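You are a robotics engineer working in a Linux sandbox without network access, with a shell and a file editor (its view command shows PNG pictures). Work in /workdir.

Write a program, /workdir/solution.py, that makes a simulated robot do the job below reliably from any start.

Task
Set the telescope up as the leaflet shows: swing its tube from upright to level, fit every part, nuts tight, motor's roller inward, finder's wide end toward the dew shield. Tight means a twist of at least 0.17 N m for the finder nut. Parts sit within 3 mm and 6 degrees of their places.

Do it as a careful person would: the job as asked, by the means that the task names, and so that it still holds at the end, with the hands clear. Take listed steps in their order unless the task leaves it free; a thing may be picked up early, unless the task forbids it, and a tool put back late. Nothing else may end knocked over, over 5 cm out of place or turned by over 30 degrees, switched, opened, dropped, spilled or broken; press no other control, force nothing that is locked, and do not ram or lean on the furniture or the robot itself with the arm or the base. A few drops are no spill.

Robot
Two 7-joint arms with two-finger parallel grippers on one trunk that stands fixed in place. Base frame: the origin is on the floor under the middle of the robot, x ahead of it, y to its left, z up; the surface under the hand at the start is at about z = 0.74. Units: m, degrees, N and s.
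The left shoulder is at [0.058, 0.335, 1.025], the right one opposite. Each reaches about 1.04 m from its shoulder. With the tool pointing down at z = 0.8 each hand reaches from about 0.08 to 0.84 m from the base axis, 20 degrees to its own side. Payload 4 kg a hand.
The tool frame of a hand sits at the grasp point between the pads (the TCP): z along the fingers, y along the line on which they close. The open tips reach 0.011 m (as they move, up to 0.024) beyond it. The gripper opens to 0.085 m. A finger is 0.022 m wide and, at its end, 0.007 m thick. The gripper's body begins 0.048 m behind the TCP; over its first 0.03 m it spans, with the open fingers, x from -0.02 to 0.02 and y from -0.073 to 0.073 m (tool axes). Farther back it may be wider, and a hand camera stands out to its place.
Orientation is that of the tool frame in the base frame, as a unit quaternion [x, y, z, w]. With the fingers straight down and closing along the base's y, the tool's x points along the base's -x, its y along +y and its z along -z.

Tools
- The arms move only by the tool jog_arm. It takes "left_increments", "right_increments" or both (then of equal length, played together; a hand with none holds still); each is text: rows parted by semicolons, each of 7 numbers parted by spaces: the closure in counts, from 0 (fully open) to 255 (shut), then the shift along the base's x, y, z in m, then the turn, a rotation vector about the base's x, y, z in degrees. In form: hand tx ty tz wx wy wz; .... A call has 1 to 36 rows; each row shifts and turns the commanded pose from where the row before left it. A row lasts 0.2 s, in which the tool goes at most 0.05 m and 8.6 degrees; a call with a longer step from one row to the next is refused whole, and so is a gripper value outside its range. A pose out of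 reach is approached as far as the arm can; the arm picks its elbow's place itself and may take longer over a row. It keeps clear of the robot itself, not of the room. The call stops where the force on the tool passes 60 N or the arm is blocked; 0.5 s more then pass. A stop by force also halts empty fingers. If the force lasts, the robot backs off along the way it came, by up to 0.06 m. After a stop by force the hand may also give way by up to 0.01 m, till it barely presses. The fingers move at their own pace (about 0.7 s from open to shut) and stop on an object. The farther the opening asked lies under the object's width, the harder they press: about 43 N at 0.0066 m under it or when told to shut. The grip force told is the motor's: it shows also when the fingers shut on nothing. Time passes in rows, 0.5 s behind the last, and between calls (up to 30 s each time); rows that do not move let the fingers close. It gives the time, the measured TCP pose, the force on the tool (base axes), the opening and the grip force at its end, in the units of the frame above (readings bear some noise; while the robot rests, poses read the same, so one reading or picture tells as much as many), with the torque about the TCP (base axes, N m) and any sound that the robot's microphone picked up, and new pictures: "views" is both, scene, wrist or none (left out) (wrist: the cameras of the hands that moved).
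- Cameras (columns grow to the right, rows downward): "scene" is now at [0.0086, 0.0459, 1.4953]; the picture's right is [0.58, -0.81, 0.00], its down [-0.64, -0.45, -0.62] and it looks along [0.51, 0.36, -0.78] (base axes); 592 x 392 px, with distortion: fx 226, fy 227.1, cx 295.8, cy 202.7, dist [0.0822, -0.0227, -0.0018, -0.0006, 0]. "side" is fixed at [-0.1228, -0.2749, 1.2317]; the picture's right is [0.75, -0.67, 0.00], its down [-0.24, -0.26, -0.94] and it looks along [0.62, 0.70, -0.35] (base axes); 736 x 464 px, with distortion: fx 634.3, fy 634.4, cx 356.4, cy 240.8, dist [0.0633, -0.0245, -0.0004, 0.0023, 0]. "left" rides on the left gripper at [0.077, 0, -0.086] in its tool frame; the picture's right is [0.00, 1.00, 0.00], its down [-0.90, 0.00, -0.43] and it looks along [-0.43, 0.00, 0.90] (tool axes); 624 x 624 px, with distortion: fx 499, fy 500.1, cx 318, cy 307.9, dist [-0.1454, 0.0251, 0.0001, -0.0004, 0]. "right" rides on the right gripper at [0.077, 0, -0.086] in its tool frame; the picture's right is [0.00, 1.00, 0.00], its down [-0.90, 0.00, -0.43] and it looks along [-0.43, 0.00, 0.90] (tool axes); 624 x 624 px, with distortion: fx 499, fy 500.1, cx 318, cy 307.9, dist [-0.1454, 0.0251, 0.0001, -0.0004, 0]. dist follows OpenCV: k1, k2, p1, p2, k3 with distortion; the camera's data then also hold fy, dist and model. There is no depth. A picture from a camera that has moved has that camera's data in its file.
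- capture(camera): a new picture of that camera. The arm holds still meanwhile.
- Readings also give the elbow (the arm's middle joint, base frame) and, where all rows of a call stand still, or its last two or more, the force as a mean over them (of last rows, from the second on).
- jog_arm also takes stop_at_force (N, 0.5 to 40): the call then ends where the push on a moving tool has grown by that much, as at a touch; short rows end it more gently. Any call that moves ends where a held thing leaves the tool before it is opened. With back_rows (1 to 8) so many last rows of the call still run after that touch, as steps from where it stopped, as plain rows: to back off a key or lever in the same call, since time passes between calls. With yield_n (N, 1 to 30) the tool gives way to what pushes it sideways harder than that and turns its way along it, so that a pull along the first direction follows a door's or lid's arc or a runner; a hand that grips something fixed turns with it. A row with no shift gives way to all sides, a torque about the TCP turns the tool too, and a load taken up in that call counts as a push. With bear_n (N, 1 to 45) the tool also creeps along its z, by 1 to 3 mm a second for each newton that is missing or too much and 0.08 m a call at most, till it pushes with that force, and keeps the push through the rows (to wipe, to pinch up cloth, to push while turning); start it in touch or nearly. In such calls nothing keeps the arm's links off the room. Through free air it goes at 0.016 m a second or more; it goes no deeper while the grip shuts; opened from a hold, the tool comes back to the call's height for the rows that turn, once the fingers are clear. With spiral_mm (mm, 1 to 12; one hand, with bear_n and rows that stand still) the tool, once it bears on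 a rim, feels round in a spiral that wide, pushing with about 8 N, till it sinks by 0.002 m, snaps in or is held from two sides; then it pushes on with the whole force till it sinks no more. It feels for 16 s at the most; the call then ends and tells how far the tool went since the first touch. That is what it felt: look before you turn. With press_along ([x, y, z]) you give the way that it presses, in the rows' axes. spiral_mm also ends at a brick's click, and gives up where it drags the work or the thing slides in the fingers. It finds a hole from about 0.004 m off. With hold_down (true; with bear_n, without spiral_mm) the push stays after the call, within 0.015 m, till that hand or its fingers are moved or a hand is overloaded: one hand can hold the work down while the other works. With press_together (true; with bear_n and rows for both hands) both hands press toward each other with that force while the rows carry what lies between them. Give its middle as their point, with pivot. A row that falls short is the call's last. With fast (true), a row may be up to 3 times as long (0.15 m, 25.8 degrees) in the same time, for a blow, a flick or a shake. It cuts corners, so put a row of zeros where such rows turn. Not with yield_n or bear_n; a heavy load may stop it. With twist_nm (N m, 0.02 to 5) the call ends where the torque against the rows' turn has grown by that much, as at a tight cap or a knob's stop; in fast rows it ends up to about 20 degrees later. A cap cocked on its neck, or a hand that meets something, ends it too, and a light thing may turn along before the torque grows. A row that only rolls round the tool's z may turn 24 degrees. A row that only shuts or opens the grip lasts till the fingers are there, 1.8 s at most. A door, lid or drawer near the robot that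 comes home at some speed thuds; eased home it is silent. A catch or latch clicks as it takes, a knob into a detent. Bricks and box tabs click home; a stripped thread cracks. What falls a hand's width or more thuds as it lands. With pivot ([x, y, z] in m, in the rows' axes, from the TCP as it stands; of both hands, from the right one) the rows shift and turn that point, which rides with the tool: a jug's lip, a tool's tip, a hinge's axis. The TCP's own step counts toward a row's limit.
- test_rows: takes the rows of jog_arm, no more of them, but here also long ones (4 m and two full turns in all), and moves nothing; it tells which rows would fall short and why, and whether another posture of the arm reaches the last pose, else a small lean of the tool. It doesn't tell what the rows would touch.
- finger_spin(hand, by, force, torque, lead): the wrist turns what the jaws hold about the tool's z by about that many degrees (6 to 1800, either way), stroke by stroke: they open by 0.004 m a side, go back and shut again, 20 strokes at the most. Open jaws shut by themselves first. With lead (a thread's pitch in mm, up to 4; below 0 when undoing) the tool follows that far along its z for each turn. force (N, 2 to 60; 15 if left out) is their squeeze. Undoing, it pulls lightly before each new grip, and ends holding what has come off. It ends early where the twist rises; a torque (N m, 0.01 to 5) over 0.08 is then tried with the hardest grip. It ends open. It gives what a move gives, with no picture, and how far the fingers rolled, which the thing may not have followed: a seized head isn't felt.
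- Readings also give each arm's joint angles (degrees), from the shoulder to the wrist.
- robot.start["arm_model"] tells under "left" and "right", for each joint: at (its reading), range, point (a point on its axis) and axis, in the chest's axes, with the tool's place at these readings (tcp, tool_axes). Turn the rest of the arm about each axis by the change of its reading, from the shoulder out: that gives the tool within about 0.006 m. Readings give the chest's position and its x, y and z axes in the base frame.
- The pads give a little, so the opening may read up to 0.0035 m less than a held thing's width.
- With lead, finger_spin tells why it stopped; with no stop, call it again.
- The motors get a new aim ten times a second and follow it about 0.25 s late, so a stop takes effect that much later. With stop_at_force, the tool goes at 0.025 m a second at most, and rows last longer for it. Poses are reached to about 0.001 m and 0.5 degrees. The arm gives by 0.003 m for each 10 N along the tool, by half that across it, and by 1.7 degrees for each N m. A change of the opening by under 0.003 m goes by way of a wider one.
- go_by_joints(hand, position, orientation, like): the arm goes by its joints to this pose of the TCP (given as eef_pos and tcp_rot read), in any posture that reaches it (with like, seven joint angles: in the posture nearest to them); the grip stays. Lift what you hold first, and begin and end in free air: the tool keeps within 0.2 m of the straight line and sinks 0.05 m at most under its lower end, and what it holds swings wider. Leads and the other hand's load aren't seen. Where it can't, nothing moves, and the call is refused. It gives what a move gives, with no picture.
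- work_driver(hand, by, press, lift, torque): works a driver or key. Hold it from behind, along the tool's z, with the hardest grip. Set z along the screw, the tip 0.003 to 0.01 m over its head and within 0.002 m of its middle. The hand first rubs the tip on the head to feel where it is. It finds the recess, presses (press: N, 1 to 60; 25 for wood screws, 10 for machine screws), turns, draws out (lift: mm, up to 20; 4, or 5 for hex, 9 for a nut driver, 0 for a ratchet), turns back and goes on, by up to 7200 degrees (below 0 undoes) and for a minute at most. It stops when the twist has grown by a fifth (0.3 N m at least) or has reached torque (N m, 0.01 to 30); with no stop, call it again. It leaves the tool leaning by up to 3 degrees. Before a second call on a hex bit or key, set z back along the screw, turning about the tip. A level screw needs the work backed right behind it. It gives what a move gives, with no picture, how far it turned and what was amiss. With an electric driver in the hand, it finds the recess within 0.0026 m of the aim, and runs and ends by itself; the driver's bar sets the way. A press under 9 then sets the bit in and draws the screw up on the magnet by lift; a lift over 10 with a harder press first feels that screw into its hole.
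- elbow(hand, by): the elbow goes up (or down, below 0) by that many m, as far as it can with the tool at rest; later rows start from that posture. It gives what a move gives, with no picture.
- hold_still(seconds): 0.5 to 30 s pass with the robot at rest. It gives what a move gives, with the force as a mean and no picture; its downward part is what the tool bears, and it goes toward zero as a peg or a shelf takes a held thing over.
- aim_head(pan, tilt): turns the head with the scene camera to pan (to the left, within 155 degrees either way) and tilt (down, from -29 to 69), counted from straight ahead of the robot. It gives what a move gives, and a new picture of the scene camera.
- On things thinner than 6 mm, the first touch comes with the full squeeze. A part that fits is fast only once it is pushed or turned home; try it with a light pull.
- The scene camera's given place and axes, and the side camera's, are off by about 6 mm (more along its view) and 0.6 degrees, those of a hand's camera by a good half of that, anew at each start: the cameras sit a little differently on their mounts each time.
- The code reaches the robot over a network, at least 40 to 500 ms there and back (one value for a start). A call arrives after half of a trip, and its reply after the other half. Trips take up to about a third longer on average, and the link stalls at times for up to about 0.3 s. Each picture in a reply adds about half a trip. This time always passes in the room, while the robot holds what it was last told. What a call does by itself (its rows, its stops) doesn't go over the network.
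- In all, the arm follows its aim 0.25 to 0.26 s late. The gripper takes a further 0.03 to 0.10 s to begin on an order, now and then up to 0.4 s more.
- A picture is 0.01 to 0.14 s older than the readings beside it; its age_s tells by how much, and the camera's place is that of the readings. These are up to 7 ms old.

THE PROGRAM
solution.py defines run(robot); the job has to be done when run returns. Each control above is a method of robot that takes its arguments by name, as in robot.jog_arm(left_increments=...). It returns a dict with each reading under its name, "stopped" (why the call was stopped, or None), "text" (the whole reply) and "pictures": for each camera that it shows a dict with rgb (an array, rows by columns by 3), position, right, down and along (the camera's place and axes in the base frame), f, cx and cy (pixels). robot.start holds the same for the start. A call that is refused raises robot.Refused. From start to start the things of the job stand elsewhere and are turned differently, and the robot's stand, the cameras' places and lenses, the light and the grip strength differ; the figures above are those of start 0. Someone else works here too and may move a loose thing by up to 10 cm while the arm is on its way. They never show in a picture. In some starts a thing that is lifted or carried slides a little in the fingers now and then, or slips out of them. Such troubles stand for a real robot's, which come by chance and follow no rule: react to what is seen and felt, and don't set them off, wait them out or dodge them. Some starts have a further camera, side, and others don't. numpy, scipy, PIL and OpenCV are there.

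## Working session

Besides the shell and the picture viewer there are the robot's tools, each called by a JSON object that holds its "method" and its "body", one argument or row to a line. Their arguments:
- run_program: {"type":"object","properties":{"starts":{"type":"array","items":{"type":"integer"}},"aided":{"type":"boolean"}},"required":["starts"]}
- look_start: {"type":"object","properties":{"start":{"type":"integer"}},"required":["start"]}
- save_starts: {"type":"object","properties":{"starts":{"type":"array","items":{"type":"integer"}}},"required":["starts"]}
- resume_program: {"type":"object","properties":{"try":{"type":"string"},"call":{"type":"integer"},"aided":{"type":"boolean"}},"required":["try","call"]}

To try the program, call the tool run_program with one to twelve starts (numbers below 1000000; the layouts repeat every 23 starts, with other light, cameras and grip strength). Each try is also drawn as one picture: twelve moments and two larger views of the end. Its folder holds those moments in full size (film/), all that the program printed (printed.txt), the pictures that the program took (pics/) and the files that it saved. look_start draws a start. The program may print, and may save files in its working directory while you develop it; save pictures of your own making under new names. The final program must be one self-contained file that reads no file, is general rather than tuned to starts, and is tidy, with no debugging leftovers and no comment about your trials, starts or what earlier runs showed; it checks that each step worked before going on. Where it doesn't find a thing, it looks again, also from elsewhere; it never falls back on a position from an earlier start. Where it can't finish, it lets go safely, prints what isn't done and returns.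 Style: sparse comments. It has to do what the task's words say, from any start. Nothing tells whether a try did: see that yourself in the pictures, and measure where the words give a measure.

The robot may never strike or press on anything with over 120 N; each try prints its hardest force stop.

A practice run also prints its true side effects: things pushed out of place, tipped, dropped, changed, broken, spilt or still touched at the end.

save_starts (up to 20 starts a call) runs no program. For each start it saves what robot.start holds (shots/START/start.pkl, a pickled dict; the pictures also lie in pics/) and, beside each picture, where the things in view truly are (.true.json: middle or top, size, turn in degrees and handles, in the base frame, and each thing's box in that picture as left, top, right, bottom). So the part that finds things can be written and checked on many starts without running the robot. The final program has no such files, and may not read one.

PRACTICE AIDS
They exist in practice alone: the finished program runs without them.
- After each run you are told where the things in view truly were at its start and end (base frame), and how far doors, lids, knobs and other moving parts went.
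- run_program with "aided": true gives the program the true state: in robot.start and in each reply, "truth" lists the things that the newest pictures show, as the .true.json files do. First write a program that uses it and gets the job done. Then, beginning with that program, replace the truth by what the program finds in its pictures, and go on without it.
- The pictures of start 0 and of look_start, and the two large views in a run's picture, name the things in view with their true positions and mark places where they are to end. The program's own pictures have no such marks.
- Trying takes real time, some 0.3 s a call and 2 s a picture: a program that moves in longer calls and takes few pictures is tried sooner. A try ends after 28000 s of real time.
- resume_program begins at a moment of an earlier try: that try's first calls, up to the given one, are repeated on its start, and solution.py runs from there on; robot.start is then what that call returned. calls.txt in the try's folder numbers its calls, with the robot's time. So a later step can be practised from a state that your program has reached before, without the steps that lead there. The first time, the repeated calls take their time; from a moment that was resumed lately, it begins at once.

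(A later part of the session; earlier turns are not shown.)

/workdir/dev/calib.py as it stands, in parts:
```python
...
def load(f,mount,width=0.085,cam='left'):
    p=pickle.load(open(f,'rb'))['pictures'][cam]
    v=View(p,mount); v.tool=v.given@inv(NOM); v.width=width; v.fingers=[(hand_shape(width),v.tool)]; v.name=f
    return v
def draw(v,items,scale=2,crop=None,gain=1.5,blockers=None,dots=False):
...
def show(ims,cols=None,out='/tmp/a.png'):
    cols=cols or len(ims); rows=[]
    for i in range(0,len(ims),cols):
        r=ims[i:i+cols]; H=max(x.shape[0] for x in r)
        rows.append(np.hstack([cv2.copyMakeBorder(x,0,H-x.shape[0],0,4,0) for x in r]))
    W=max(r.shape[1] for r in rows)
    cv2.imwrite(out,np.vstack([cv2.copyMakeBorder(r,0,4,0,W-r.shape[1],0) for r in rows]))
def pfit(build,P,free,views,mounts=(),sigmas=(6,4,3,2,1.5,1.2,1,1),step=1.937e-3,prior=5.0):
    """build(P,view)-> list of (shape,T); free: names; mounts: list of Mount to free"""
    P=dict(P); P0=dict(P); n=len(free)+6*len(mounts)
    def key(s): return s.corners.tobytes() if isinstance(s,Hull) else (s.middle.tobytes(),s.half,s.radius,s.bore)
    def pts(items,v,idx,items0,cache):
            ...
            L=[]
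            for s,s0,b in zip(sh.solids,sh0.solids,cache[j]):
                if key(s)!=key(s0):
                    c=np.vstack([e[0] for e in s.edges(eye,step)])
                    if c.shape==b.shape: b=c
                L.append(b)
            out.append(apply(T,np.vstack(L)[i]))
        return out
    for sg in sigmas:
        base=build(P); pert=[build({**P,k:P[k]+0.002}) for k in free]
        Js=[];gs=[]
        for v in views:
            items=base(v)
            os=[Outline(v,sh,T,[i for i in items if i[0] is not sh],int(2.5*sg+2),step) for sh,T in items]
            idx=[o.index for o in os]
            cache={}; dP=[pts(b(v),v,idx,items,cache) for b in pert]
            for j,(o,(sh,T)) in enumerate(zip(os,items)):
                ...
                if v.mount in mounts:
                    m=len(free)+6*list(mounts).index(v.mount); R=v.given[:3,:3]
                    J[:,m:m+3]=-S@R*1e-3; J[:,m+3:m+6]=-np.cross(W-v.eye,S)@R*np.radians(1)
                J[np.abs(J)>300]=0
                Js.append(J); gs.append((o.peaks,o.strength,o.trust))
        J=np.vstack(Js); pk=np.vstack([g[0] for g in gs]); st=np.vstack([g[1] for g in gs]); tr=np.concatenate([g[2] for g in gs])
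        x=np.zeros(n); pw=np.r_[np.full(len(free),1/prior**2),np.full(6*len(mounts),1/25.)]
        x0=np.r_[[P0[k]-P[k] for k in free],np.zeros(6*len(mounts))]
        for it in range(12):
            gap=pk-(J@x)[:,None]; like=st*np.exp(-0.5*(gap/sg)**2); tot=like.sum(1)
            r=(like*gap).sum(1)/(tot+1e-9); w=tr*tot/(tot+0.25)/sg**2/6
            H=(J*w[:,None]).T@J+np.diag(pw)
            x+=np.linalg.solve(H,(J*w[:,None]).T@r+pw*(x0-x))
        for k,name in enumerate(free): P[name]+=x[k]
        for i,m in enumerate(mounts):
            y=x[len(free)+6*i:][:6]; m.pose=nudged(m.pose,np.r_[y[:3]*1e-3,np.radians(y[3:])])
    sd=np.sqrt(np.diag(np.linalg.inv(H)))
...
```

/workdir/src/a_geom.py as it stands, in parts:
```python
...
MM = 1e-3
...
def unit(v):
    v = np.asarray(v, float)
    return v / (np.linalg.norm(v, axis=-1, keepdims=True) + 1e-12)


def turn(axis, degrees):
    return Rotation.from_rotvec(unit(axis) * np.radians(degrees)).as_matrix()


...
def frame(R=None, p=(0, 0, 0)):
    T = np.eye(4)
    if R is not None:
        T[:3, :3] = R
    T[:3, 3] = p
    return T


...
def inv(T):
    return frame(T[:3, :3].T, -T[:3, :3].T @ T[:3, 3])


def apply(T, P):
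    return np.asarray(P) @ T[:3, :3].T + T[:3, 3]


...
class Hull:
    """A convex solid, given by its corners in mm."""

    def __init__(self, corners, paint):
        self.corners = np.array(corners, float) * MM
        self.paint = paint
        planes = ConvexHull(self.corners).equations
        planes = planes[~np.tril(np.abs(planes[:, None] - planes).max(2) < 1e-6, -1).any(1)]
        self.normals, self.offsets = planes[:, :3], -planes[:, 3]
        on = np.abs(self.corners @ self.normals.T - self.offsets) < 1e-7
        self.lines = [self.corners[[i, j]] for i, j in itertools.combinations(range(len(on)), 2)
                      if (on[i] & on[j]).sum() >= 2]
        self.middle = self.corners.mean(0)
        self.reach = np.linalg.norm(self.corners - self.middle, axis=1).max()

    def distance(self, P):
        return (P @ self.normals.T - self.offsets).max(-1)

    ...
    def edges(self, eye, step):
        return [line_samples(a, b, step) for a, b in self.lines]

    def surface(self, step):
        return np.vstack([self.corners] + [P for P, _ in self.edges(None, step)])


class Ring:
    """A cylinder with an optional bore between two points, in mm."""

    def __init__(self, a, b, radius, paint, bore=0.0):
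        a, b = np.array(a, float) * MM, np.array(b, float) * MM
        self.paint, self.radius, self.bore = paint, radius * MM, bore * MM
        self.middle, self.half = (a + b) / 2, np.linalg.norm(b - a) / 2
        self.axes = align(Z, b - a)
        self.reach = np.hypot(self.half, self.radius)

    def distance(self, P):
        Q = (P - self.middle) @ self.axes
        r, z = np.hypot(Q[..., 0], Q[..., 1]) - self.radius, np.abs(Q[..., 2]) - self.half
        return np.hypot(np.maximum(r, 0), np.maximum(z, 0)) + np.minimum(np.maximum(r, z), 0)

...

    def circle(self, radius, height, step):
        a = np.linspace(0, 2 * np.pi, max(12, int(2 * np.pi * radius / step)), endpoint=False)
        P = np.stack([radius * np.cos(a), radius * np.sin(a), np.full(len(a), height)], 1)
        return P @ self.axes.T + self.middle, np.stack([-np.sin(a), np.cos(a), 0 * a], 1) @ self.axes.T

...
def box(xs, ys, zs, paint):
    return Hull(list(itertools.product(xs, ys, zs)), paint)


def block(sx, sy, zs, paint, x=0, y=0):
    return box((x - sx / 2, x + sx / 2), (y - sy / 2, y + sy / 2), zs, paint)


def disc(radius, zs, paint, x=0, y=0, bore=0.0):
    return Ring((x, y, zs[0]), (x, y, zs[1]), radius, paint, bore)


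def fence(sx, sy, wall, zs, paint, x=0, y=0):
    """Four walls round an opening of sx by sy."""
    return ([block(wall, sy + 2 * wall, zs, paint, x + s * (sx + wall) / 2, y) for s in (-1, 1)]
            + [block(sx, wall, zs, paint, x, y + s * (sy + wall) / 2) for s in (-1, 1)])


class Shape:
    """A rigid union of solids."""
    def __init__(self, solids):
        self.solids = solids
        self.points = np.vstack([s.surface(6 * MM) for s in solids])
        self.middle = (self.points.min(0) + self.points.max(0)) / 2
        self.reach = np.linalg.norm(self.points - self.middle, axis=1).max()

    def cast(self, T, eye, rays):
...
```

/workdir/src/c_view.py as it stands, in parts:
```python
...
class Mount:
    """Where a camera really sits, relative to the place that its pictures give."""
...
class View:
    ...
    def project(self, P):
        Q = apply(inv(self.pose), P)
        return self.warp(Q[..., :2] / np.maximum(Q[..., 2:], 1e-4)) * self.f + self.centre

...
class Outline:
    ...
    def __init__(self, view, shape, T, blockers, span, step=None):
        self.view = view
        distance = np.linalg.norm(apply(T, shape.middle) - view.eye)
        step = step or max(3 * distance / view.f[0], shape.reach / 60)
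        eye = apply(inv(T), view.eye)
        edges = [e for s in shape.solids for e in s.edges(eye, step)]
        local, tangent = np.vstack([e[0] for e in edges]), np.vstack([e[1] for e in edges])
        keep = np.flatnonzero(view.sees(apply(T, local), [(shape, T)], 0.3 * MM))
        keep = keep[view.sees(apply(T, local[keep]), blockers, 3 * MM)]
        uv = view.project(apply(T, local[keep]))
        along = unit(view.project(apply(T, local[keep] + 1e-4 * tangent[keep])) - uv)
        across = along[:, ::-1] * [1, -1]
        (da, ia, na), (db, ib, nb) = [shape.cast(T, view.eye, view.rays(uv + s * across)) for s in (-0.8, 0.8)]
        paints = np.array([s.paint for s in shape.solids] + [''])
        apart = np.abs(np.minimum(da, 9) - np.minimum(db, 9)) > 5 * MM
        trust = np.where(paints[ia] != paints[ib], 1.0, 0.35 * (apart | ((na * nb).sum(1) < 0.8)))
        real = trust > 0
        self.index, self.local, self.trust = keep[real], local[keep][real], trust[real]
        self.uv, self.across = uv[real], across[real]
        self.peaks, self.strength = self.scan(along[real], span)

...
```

View /tmp/a.png

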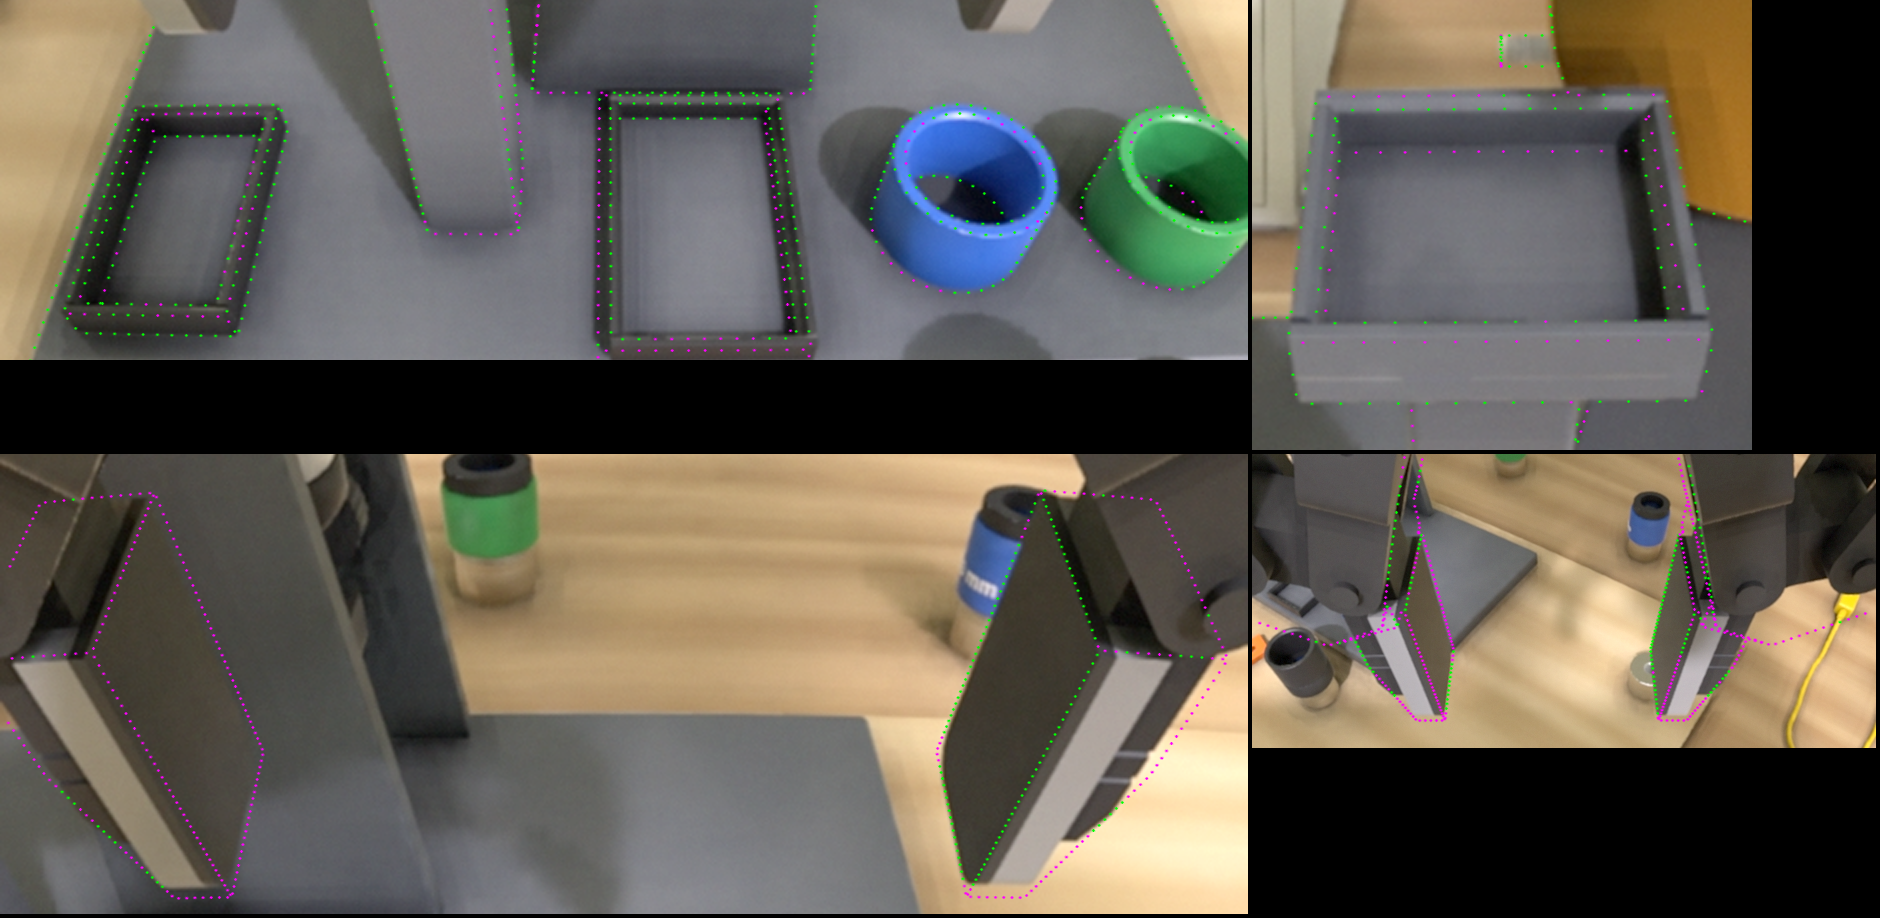

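```bash
cd /workdir/dev; cat > fit_parts.py <<'E'
from calib import *
_,mp=pickle.load(open('stand2.pkl','rb')); m=Mount(); m.pose=mp
L=lambda r,i:load(f'../runs/00{r}_start0/{i if isinstance(i,str) else "v%02d"%i}.pkl',m)
rx=lambda a,b,r,c,z,bore=0:Ring((a,0,z),(b,0,z),r,c,bore)
def pose(P,c,yaw,R=np.eye(3)): return frame(turn(Z,yaw+P['yaw'])@R,np.array(c)+np.array([P['x'],P['y'],P['z']])*MM)
def go(name,P,f,c,yaw,V,fixed=(),R=np.eye(3),sym=False):
    P=dict(P,x=0,y=0,z=0,yaw=0); print(name)
    def build(P):
        s=Shape(f(type('p',(),P))); T=pose(P,c,yaw,R); return lambda v:[(s,T)]
    P=pfit(build,P,['x','y']+([] if sym else ['yaw']),V,sigmas=(5,3,2),step=0.737e-3,prior=1)
    P=pfit(build,P,[k for k in P if k not in fixed and k!='z' and not(sym and k=='yaw')],V,sigmas=(3,2,1.5,1,1),step=0.737e-3,prior=2)
    out=[]
    for v in V[:2]:
        im=draw(v,build(P)(v),3,True); k=300/max(im.shape[:2]); out.append(draw(v,build(P)(v),3*k,True))
    return out
I=[]
eye=lambda c:lambda p:[disc(p.br,(0,p.bh),'steel'),disc(p.r,(p.bh,p.h1),c),disc(p.cr,(p.h1,p.h),'black',bore=p.cb)]
I+=go('red',dict(br=15.85,bh=22,r=18.5,h1=59,h=66,cr=17,cb=11),eye('red'),[0.445,0.115,0.749],0,[L(5,17),L(6,'f_100'),L(5,9),L(6,4),L(6,'f_255')],sym=True)
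I+=go('green',dict(br=15.85,bh=22,r=18.5,h1=45,h=52,cr=17,cb=11),eye('green'),[0.765,0.425,0.74],0,[L(5,1),L(6,5),L(6,6),L(6,1),L(6,2)],sym=True)
I+=go('barlow',dict(br=15.85,bh=22,r=19.5,r2=20,h1=35,h=60,cb=16.5),lambda p:[disc(p.br,(0,p.bh),'steel'),disc(p.r,(p.bh,p.h1),'black'),disc(p.r2,(p.h1,p.h),'black',bore=p.cb)],[0.422,0.371,0.749],0,[L(5,1),L(5,0),L(5,2),L(6,5),L(6,1),L(6,0),L(6,4)],sym=True)
I+=go('cw',dict(r=16,h=22,b=4.6),lambda p:[disc(p.r,(0,p.h),'steel',bore=p.b)],[0.576,0.15,0.749],0,[L(5,17),L(6,1),L(6,'f_255'),L(6,4)],sym=True)
I+=go('nut',dict(r=12.3,h=15,b=3,cr=7.5,ch=4),lambda p:[disc(p.cr,(0,p.ch),'brass',bore=p.b),disc(p.r,(p.ch,p.h),'brass',bore=p.b)],[0.352,0.195,0.749],0,[L(5,16),L(6,'f_255'),L(6,'f_100'),L(5,9)],sym=True)[:1]
I+=go('nut2',dict(r=12.3,h=15,b=3,cr=7.5,ch=4),lambda p:[disc(p.cr,(-7.5,p.ch-7.5),'brass',bore=p.b),disc(p.r,(p.ch-7.5,p.h-7.5),'brass',bore=p.b)],[0.331,0.254,0.7523],0,[L(5,16),L(6,'f_255'),L(6,'f_100'),L(5,9)],R=turn(Y,-90),fixed=['h'])[:1]
I+=go('finder',dict(fl=20,fw=10,az=32.5,r=11,wr=13.5,w0=23,w1=46,e0=-40,e1=-50,er=7),lambda p:[block(p.fl,p.fw,(0,24),'black'),rx(p.e0,p.w0,p.r,'white',p.az),rx(p.w0,p.w1,p.wr,'black',p.az),rx(p.e1,p.e0,p.er,'black',p.az)],[0.521,0.882,0.74],88,[L(5,10),L(5,11),L(6,2)],fixed=['fw'])
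I+=go('motor',dict(l=38,w=42,h=42,bl=22,rr=7.5,r0=25,r1=33),lambda p:[block(p.bl,p.w,(0,p.h),'black'),box((p.bl/2,p.l/2),(-p.w/2,p.w/2),(0,p.h),'alloy'),box((-p.l/2,-p.bl/2),(-p.w/2,p.w/2),(0,p.h),'alloy'),rx(p.l/2,p.r0,2.5,'steel',21),rx(p.r0,p.r1,p.rr,'orange',21)],[0.3944,0.6955,0.749],-68,[L(5,13),L(5,12)])
I+=go('bracket',dict(l=122,w=24,t=5,sl=21,sw=11,k=3,h=24,hy=48,hr=3.7),lambda p:[block(p.l,p.w,(0,p.t),'orange')]+fence(p.sl,p.sw,p.k,(p.t,p.h),'orange')+[disc(p.hr,(p.t-0.2,p.t+0.02),'hole',s*p.hy) for s in (-1,1)],[0.372,0.472,0.749],164,[L(5,2),L(6,5),L(5,1),L(5,0),L(6,1)],fixed=['k'])
I+=go('keypad',dict(l=70,w=40,h=20,a=13,b=10.5,r=4),lambda p:[block(p.l,p.w,(0,p.h),'white')]+[disc(p.r,(p.h,22),'red',x,y) for x,y in ((p.a,0),(-p.a,0),(0,p.b),(0,-p.b))],[0.395,0.575,0.749],90,[L(5,14),L(5,0),L(5,2),L(5,13),L(6,2),L(6,5)])
I+=go('battery',dict(l=58,w=34,h=34),lambda p:[block(p.l,p.w,(0,p.h),'yellow')],[0.361,0.765,0.749],-33,[L(5,12),L(5,13)])[:1]
I+=go('dew',dict(l=60,r=29.5,b=26.5),lambda p:[rx(-p.l/2,p.l/2,p.r,'black',0,p.b)],[0.62,0.725,0.7815],86,[L(6,6),L(6,7),L(5,0),L(6,3)])[:1]
show(I,5)
E
time python3 fit_parts.py | grep -v '^rms' | awk 'NR%3!=2'
```

```text
red
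br=15.17(0.14) bh=21.19(0.26) r=17.69(0.07) h1=59.55(0.15) h=65.48(0.14) cr=16.96(0.07) cb=10.80(0.10) x=-0.02(0.08) y=0.21(0.05)
green
br=16.21(0.16) bh=21.93(0.22) r=17.36(0.11) h1=45.30(0.14) h=51.65(0.15) cr=16.75(0.13) cb=9.73(0.29) x=0.10(0.11) y=0.33(0.09)
barlow
br=15.20(0.11) bh=22.56(0.26) r=19.61(0.09) r2=19.67(0.04) h1=35.78(0.47) h=59.05(0.12) cb=16.10(0.09) x=-0.54(0.05) y=0.14(0.05)
cw
r=16.05(0.09) h=22.25(0.23) b=3.95(0.38) x=-0.79(0.19) y=0.14(0.11)
nut
r=12.58(0.07) h=13.92(0.27) b=3.18(0.20) cr=7.68(1.18) ch=4.08(0.44) x=-0.06(0.09) y=0.48(0.08)
nut2
r=12.46(0.10) b=2.77(0.69) cr=7.50(2.00) ch=4.17(0.14) x=-0.68(0.07) y=0.47(0.10) yaw=-2.66(0.46)
finder
fl=19.22(0.20) az=31.35(0.15) r=10.18(0.05) wr=13.08(0.07) w0=22.09(0.14) w1=44.24(0.16) e0=-40.27(0.15) e1=-52.35(0.19) er=6.66(0.12) x=0.18(0.10) y=2.24(0.10) yaw=-0.05(0.09)
motor
l=37.59(0.13) w=39.86(0.18) h=39.49(0.11) bl=21.96(0.09) rr=5.95(0.21) r0=25.32(0.22) r1=32.61(0.20) x=0.53(0.08) y=0.15(0.05) yaw=-0.26(0.14)
bracket
l=121.44(0.49) w=23.98(0.12) t=5.47(0.15) sl=20.77(0.45) sw=11.18(0.23) h=28.11(0.29) hy=47.78(0.26) hr=3.46(0.09) x=-0.39(0.22) y=0.09(0.11) yaw=0.46(0.15)
keypad
l=68.31(0.13) w=37.69(0.11) h=18.85(0.13) a=12.99(0.09) b=11.03(0.09) r=3.56(0.05) x=-0.13(0.04) y=0.27(0.05) yaw=0.07(0.13)
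battery
l=57.28(0.14) w=33.01(0.18) h=31.30(0.20) x=0.42(0.08) y=1.18(0.10) yaw=-0.16(0.22)
dew
l=59.89(0.09) r=29.06(0.05) b=29.06(0.08) x=-0.03(0.05) y=0.20(0.05) yaw=3.94(0.12)
real	0m5.902s
user	0m5.642s
sys	0m0.206s
```

View /tmp/a.png

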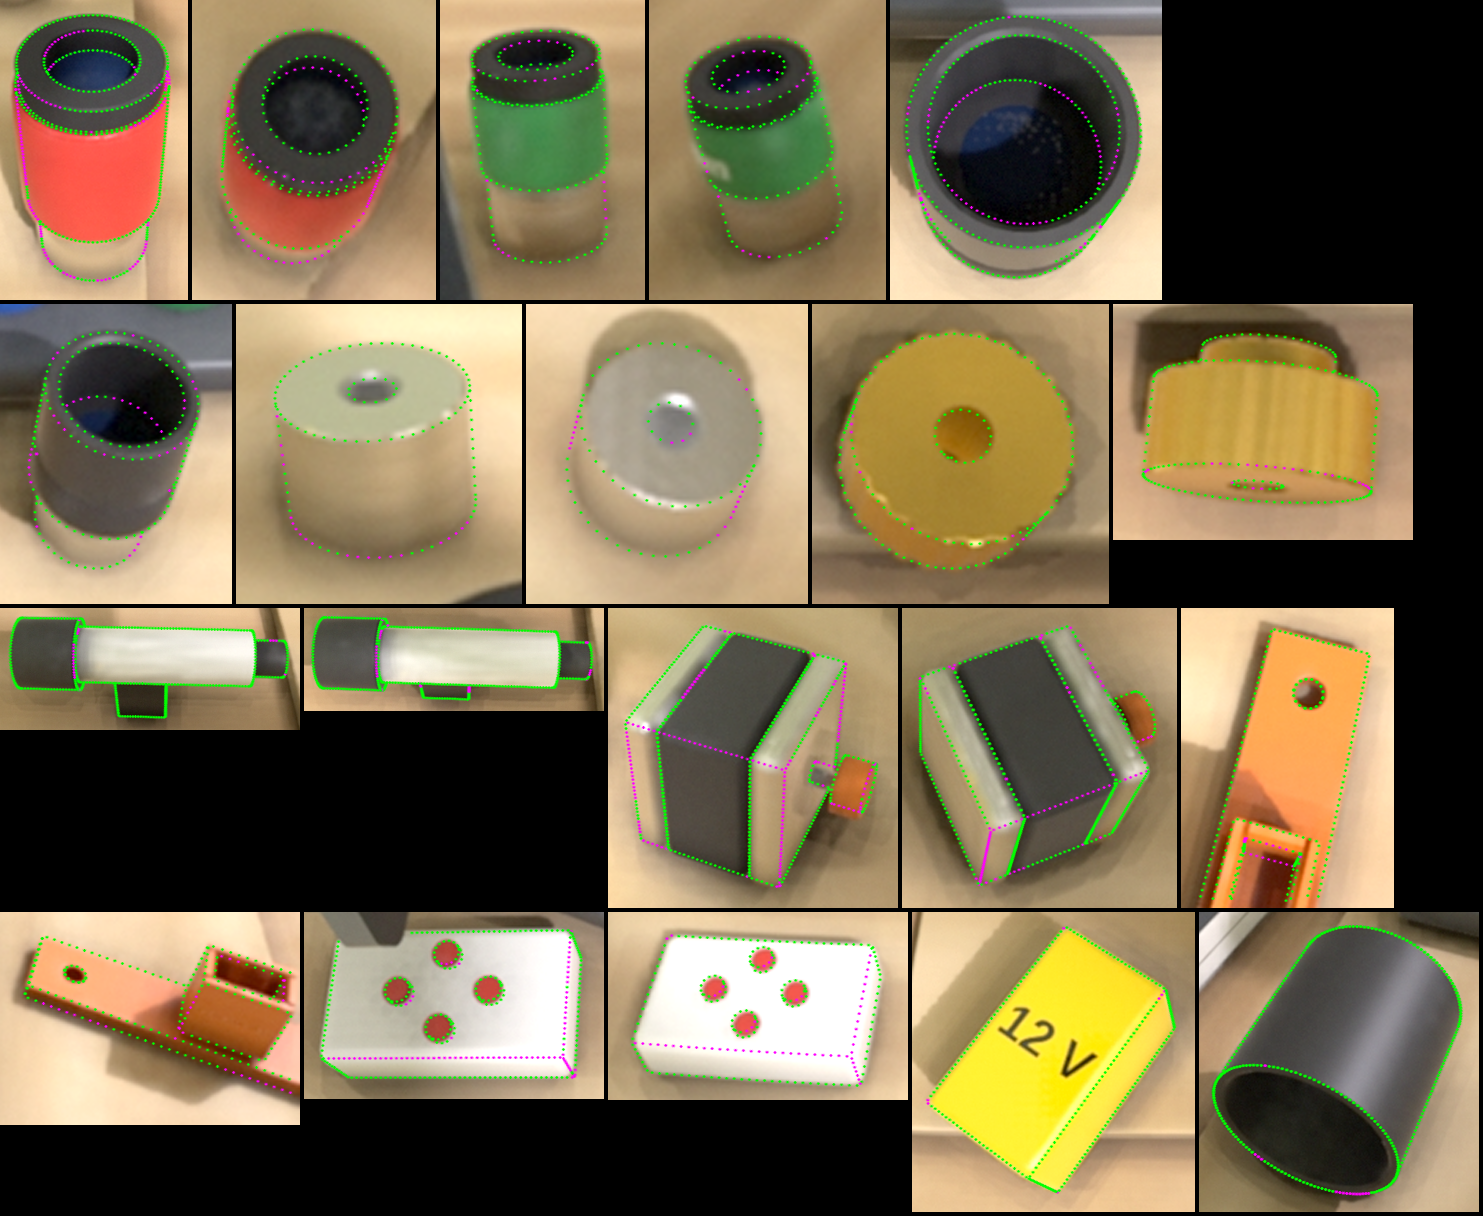

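```bash
cd /workdir
python3 - <<'E'
s=open('src/a_geom.py').read()
s=s.replace('''    def __init__(self, corners, paint):
        self.corners = np.array(corners, float) * MM
        self.paint = paint
''','''    def __init__(self, corners, paint, rounding=0.0):
        self.corners = np.array(corners, float) * MM
        self.paint, self.rounding = paint, rounding * MM
''')
s=s.replace('''        self.lines = [self.corners[[i, j]] for i, j in itertools.combinations(range(len(on)), 2)
                      if (on[i] & on[j]).sum() >= 2]
''','''        self.lines = [(*self.corners[[i, j]], *self.normals[on[i] & on[j]][:2])
                      for i, j in itertools.combinations(range(len(on)), 2) if (on[i] & on[j]).sum() >= 2]
''')
s=s.replace('''        return [line_samples(a, b, step) for a, b in self.lines]

    def surface(self, step):
        return np.vstack([self.corners] + [P for P, _ in self.edges(None, step)])
''','''        return np.vstack([line_samples(step, *line) for line in self.lines])

    def surface(self, step):
        spans = [np.linspace(a, b, 2 + int((b - a) / step / 1.5))
                 for a, b in zip(self.corners.min(0), self.corners.max(0))]
        grid = np.stack(np.meshgrid(*spans), -1).reshape(-1, 3)
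        skin = grid[np.abs(self.distance(grid) + step / 2) <= step / 2 + 1e-9]
        return np.vstack([self.corners, self.edges(None, step)[:, 0], skin])
''')
s=s.replace('''    def __init__(self, a, b, radius, paint, bore=0.0):''','''    def __init__(self, a, b, radius, paint, bore=0.0, rounding=0.0):''')
s=s.replace('''        self.paint, self.radius, self.bore = paint, radius * MM, bore * MM
''','''        self.paint, self.radius, self.bore, self.rounding = paint, radius * MM, bore * MM, rounding * MM
''')
a=s.index('    def circle(self'); b=s.index('def fence')
s=s[:a]+'''    def circle(self, radius, height, step, side=1):
        a = np.linspace(0, 2 * np.pi, max(12, int(2 * np.pi * radius / step)), endpoint=False)
        out = np.stack([np.cos(a), np.sin(a), 0 * a], 1)
        samples = np.stack([radius * out + height * Z, np.cross(Z, out), side * out, 0 * out + np.sign(height) * Z], 1)
        return samples @ self.axes.T + np.outer([1, 0, 0, 0], self.middle)

    def edges(self, eye, step):
        found = [self.circle(r, h, step, side) for r, side in ((self.radius, 1), (self.bore, -1)) if r
                 for h in (-self.half, self.half)]
        o = (eye - self.middle) @ self.axes
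        spread = np.arccos(min(1, self.radius / (np.hypot(o[0], o[1]) + 1e-9)))
        for a in np.arctan2(o[1], o[0]) + np.array([-spread, spread]) if spread else ():
            ends = [self.axes @ [self.radius * np.cos(a), self.radius * np.sin(a), h] + self.middle
                    for h in (-self.half, self.half)]
            found.append(line_samples(step, *ends, 0 * Z, 0 * Z))
        return np.vstack(found)

    def surface(self, step):
        heights = np.linspace(-self.half, self.half, 2 + int(2 * self.half / step))
        return np.vstack([self.circle(self.radius, h, step)[:, 0] for h in heights])


def line_samples(step, a, b, normal_1, normal_2):
    """Along an edge: point, tangent and the normals of the two faces that meet there."""
    n = max(1, int(np.linalg.norm(b - a) / step))
    samples = np.tile([a, unit(b - a), normal_1, normal_2], (n, 1, 1))
    samples[:, 0] += np.outer((np.arange(n) + 0.5) / n, b - a)
    return samples


def box(xs, ys, zs, paint, rounding=0.0):
    return Hull(list(itertools.product(xs, ys, zs)), paint, rounding)


def block(sx, sy, zs, paint, x=0, y=0, rounding=0.0):
    return box((x - sx / 2, x + sx / 2), (y - sy / 2, y + sy / 2), zs, paint, rounding)


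def disc(radius, zs, paint, x=0, y=0, bore=0.0, rounding=0.0):
    return Ring((x, y, zs[0]), (x, y, zs[1]), radius, paint, bore, rounding)


'''+s[b:]
s=s.replace('''        self.points = np.vstack([s.surface(6 * MM) for s in solids])
        self.middle = (self.points.min(0) + self.points.max(0)) / 2
        self.reach = np.linalg.norm(self.points - self.middle, axis=1).max()
''','''        self.paints = np.array([s.paint for s in solids] + [''])
        self.points = np.vstack([s.surface(max(6 * MM, s.reach / 8)) for s in solids])
        self.middle = (self.points.min(0) + self.points.max(0)) / 2
        self.reach = np.linalg.norm(self.points - self.middle, axis=1).max()

    def edges(self, eye, step):
        """Edge samples seen from the eye: sharp points, tangents and where the rounded edge shows."""
        found = [s.edges(eye, step) for s in self.solids]
        rounding = np.repeat([s.rounding for s in self.solids], [len(f) for f in found])[:, None]
        P, tangent, a, b = np.vstack(found).transpose(1, 0, 2)
        facing_a, facing_b = (a * (eye - P)).sum(1, keepdims=True), (b * (eye - P)).sum(1, keepdims=True)
        bulge = unit(np.where(facing_a * facing_b < 0, np.abs(facing_b) * a + np.abs(facing_a) * b, a + b))
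        return P, tangent, P + rounding * (bulge - a - b)
''')
open('src/a_geom.py','w').write(s)

s=open('src/c_view.py').read()
s=s.replace('''        eye = apply(inv(T), view.eye)
        edges = [e for s in shape.solids for e in s.edges(eye, step)]
        local, tangent = np.vstack([e[0] for e in edges]), np.vstack([e[1] for e in edges])
''','''        local, tangent, shown = shape.edges(apply(inv(T), view.eye), step)
''').replace('''        paints = np.array([s.paint for s in shape.solids] + [''])
''','').replace("paints[ia] != paints[ib]","shape.paints[ia] != shape.paints[ib]")
s=s.replace('''        self.index, self.local, self.trust = keep[real], local[keep][real], trust[real]
        self.uv, self.across = uv[real], across[real]
''','''        self.index, self.local, self.trust = keep[real], shown[keep][real], trust[real]
        self.uv, self.across = view.project(apply(T, self.local)), across[real]
''')
open('src/c_view.py','w').write(s)

s=open('dev/calib.py').read()
a=s.index("    def key(s)"); b=s.index("    for sg in sigmas")
s=s[:a]+'''    def key(s): return (s.corners.tobytes(),s.rounding) if isinstance(s,Hull) else (s.middle.tobytes(),s.half,s.radius,s.bore,s.rounding)
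    def one(s,eye):
        t=Shape.__new__(Shape); t.solids=[s]; return t.edges(eye,step)[2]
    def pts(items,v,idx,items0,cache):
        out=[]
        for j,((sh,T),i,(sh0,T0)) in enumerate(zip(items,idx,items0)):
            eye=apply(inv(T0),v.eye)
            if j not in cache: cache[j]=[one(s,eye) for s in sh0.solids]
            L=[]
            for s,s0,b in zip(sh.solids,sh0.solids,cache[j]):
                if key(s)!=key(s0):
                    c=one(s,eye)
                    if c.shape==b.shape: b=c
                L.append(b)
            out.append(apply(T,np.vstack(L)[i]))
        return out
'''+s[b:]
s=s.replace("for it in range(12)","for it in range(40)")
open('dev/calib.py','w').write(s)
E
cd dev; cat > fit3.py <<'E'
from calib import *
_,mp=pickle.load(open('stand2.pkl','rb')); m=Mount(); m.pose=mp
L=lambda r,i:load(f'../runs/00{r}_start0/{i if isinstance(i,str) else "v%02d"%i}.pkl',m)
rx=lambda a,b,r,c,z,bore=0,rounding=0:Ring((a,0,z),(b,0,z),r,c,bore,rounding)
def pose(P,c,yaw,R=np.eye(3)): return frame(turn(Z,yaw+P['yaw'])@R,np.array(c)+np.array([P['x'],P['y'],P['z']])*MM)
def go(name,P,f,c,yaw,V,fixed=(),R=np.eye(3),sym=False):
    P=dict(P,x=0,y=0,z=0,yaw=0); print(name)
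    def build(P):
        s=Shape(f(type('p',(),P))); T=pose(P,c,yaw,R); return lambda v:[(s,T)]
    P=pfit(build,P,['x','y']+([] if sym else ['yaw']),V,sigmas=(5,3,2),step=0.737e-3,prior=1)
    P=pfit(build,P,[k for k in P if k not in fixed and not(sym and k=='yaw')],V,sigmas=(2,1.5,1,1),step=0.737e-3,prior=2)
eye=lambda c,h:lambda p:[disc(15.85,(0,p.bh),'steel',rounding=1),disc(p.r,(p.bh,p.h1),c,rounding=p.q),disc(p.cr,(p.h1,h),'black',bore=p.cb,rounding=p.q2)]
go('red',dict(bh=21,r=18.2,h1=60,cr=17,cb=11,q=1.5,q2=0.5),eye('red',66),[0.445,0.115,0.749],0,[L(5,17),L(6,'f_100'),L(5,9),L(6,4),L(6,'f_255')],sym=True)
go('barlow',dict(bh=22,r2=19.8,cb=16.3,q=1),lambda p:[disc(15.85,(0,p.bh),'steel',rounding=1),disc(p.r2,(p.bh,38),'black',rounding=p.q),disc(p.r2,(38,60),'black',bore=p.cb,rounding=p.q)],[0.422,0.371,0.749],0,[L(5,1),L(5,0),L(5,2),L(6,5),L(6,1),L(6,0),L(6,4)],sym=True)
go('motor',dict(l=38,bl=22,rr=6.5,r0=25,r1=33,q=2.5,q2=2.5,bw=41),lambda p:[block(p.bl,p.bw,(21-p.bw/2,21+p.bw/2),'black',rounding=p.q2),box((p.bl/2,p.l/2),(-21,21),(0,42),'alloy',p.q),box((-p.l/2,-p.bl/2),(-21,21),(0,42),'alloy',p.q),rx(p.l/2,p.r0,2.5,'steel',21),rx(p.r0,p.r1,p.rr,'orange',21,0,1)],[0.3944,0.6955,0.749],-68,[L(5,13),L(5,12)])
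go('keypad',dict(h=20,a=13,b=11,r=3.6,q=3,bh=21.5),lambda p:[block(70,40,(0,p.h),'white',rounding=p.q)]+[disc(p.r,(p.h,p.bh),'red',x,y) for x,y in ((p.a,0),(-p.a,0),(0,p.b),(0,-p.b))],[0.395,0.575,0.749],90,[L(5,14),L(5,0),L(5,2),L(5,13),L(6,2),L(6,5)])
go('battery',dict(q=3),lambda p:[block(58,34,(0,34),'yellow',rounding=p.q)],[0.361,0.765,0.749],-33,[L(5,12),L(5,13)])
go('dew',dict(l=60,r=29.3,q=0.7),lambda p:[rx(-p.l/2,p.l/2,p.r,'black',0,26,p.q)],[0.62,0.725,0.7815],90,[L(6,6),L(6,7),L(5,0),L(6,3)])
go('finder',dict(fl=20,az=32,r=10.2,wr=13.2,w0=22,w1=44,e0=-40,e1=-52,er=6.8,q=1),lambda p:[block(p.fl,10,(0,24),'black',rounding=p.q),rx(p.e0,p.w0,p.r,'white',p.az,0,p.q),rx(p.w0,p.w1,p.wr,'black',p.az,0,p.q),rx(p.e1,p.e0,p.er,'black',p.az,0,p.q)],[0.521,0.884,0.74],88,[L(5,10),L(5,11),L(6,2)])
E
python3 fit3.py | grep -v '^rms' | awk 'NR%3!=2'
```

```text
red
bh=21.29(0.46) r=17.85(0.07) h1=60.70(0.29) cr=16.75(0.10) cb=11.03(0.13) q=1.41(0.62) q2=-1.09(0.41) x=0.01(0.08) y=0.25(0.05) z=-0.85(0.18)
barlow
bh=23.87(0.30) r2=19.58(0.05) cb=16.16(0.10) q=-0.50(0.25) x=-0.51(0.04) y=0.06(0.05) z=-1.04(0.13)
motor
l=38.38(0.23) bl=22.00(0.22) rr=6.82(0.17) r0=25.35(0.23) r1=32.63(0.18) q=3.22(0.33) q2=3.71(0.47) bw=42.15(0.32) x=-0.23(0.09) y=-0.12(0.05) z=-0.34(0.13) yaw=-0.37(0.14)
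keypad
h=20.21(0.30) a=12.98(0.08) b=11.03(0.08) r=3.97(0.04) q=4.40(0.19) bh=20.76(0.25) x=-0.32(0.04) y=0.11(0.04) z=-0.11(0.23) yaw=0.05(0.12)
battery
q=3.19(0.17) x=0.26(0.08) y=0.80(0.10) z=-0.65(0.17) yaw=-0.33(0.22)
dew
l=60.01(0.21) r=29.23(0.06) q=0.38(0.30) x=0.05(0.08) y=0.07(0.06) z=-0.36(0.10) yaw=-0.17(0.14)
finder
fl=19.51(0.22) az=31.66(0.35) r=10.20(0.05) wr=13.12(0.08) w0=22.06(0.14) w1=44.47(0.17) e0=-40.49(0.17) e1=-52.61(0.21) er=6.66(0.12) q=0.89(0.24) x=0.09(0.11) y=0.27(0.10) z=-0.19(0.38) yaw=-0.05(0.09)
```

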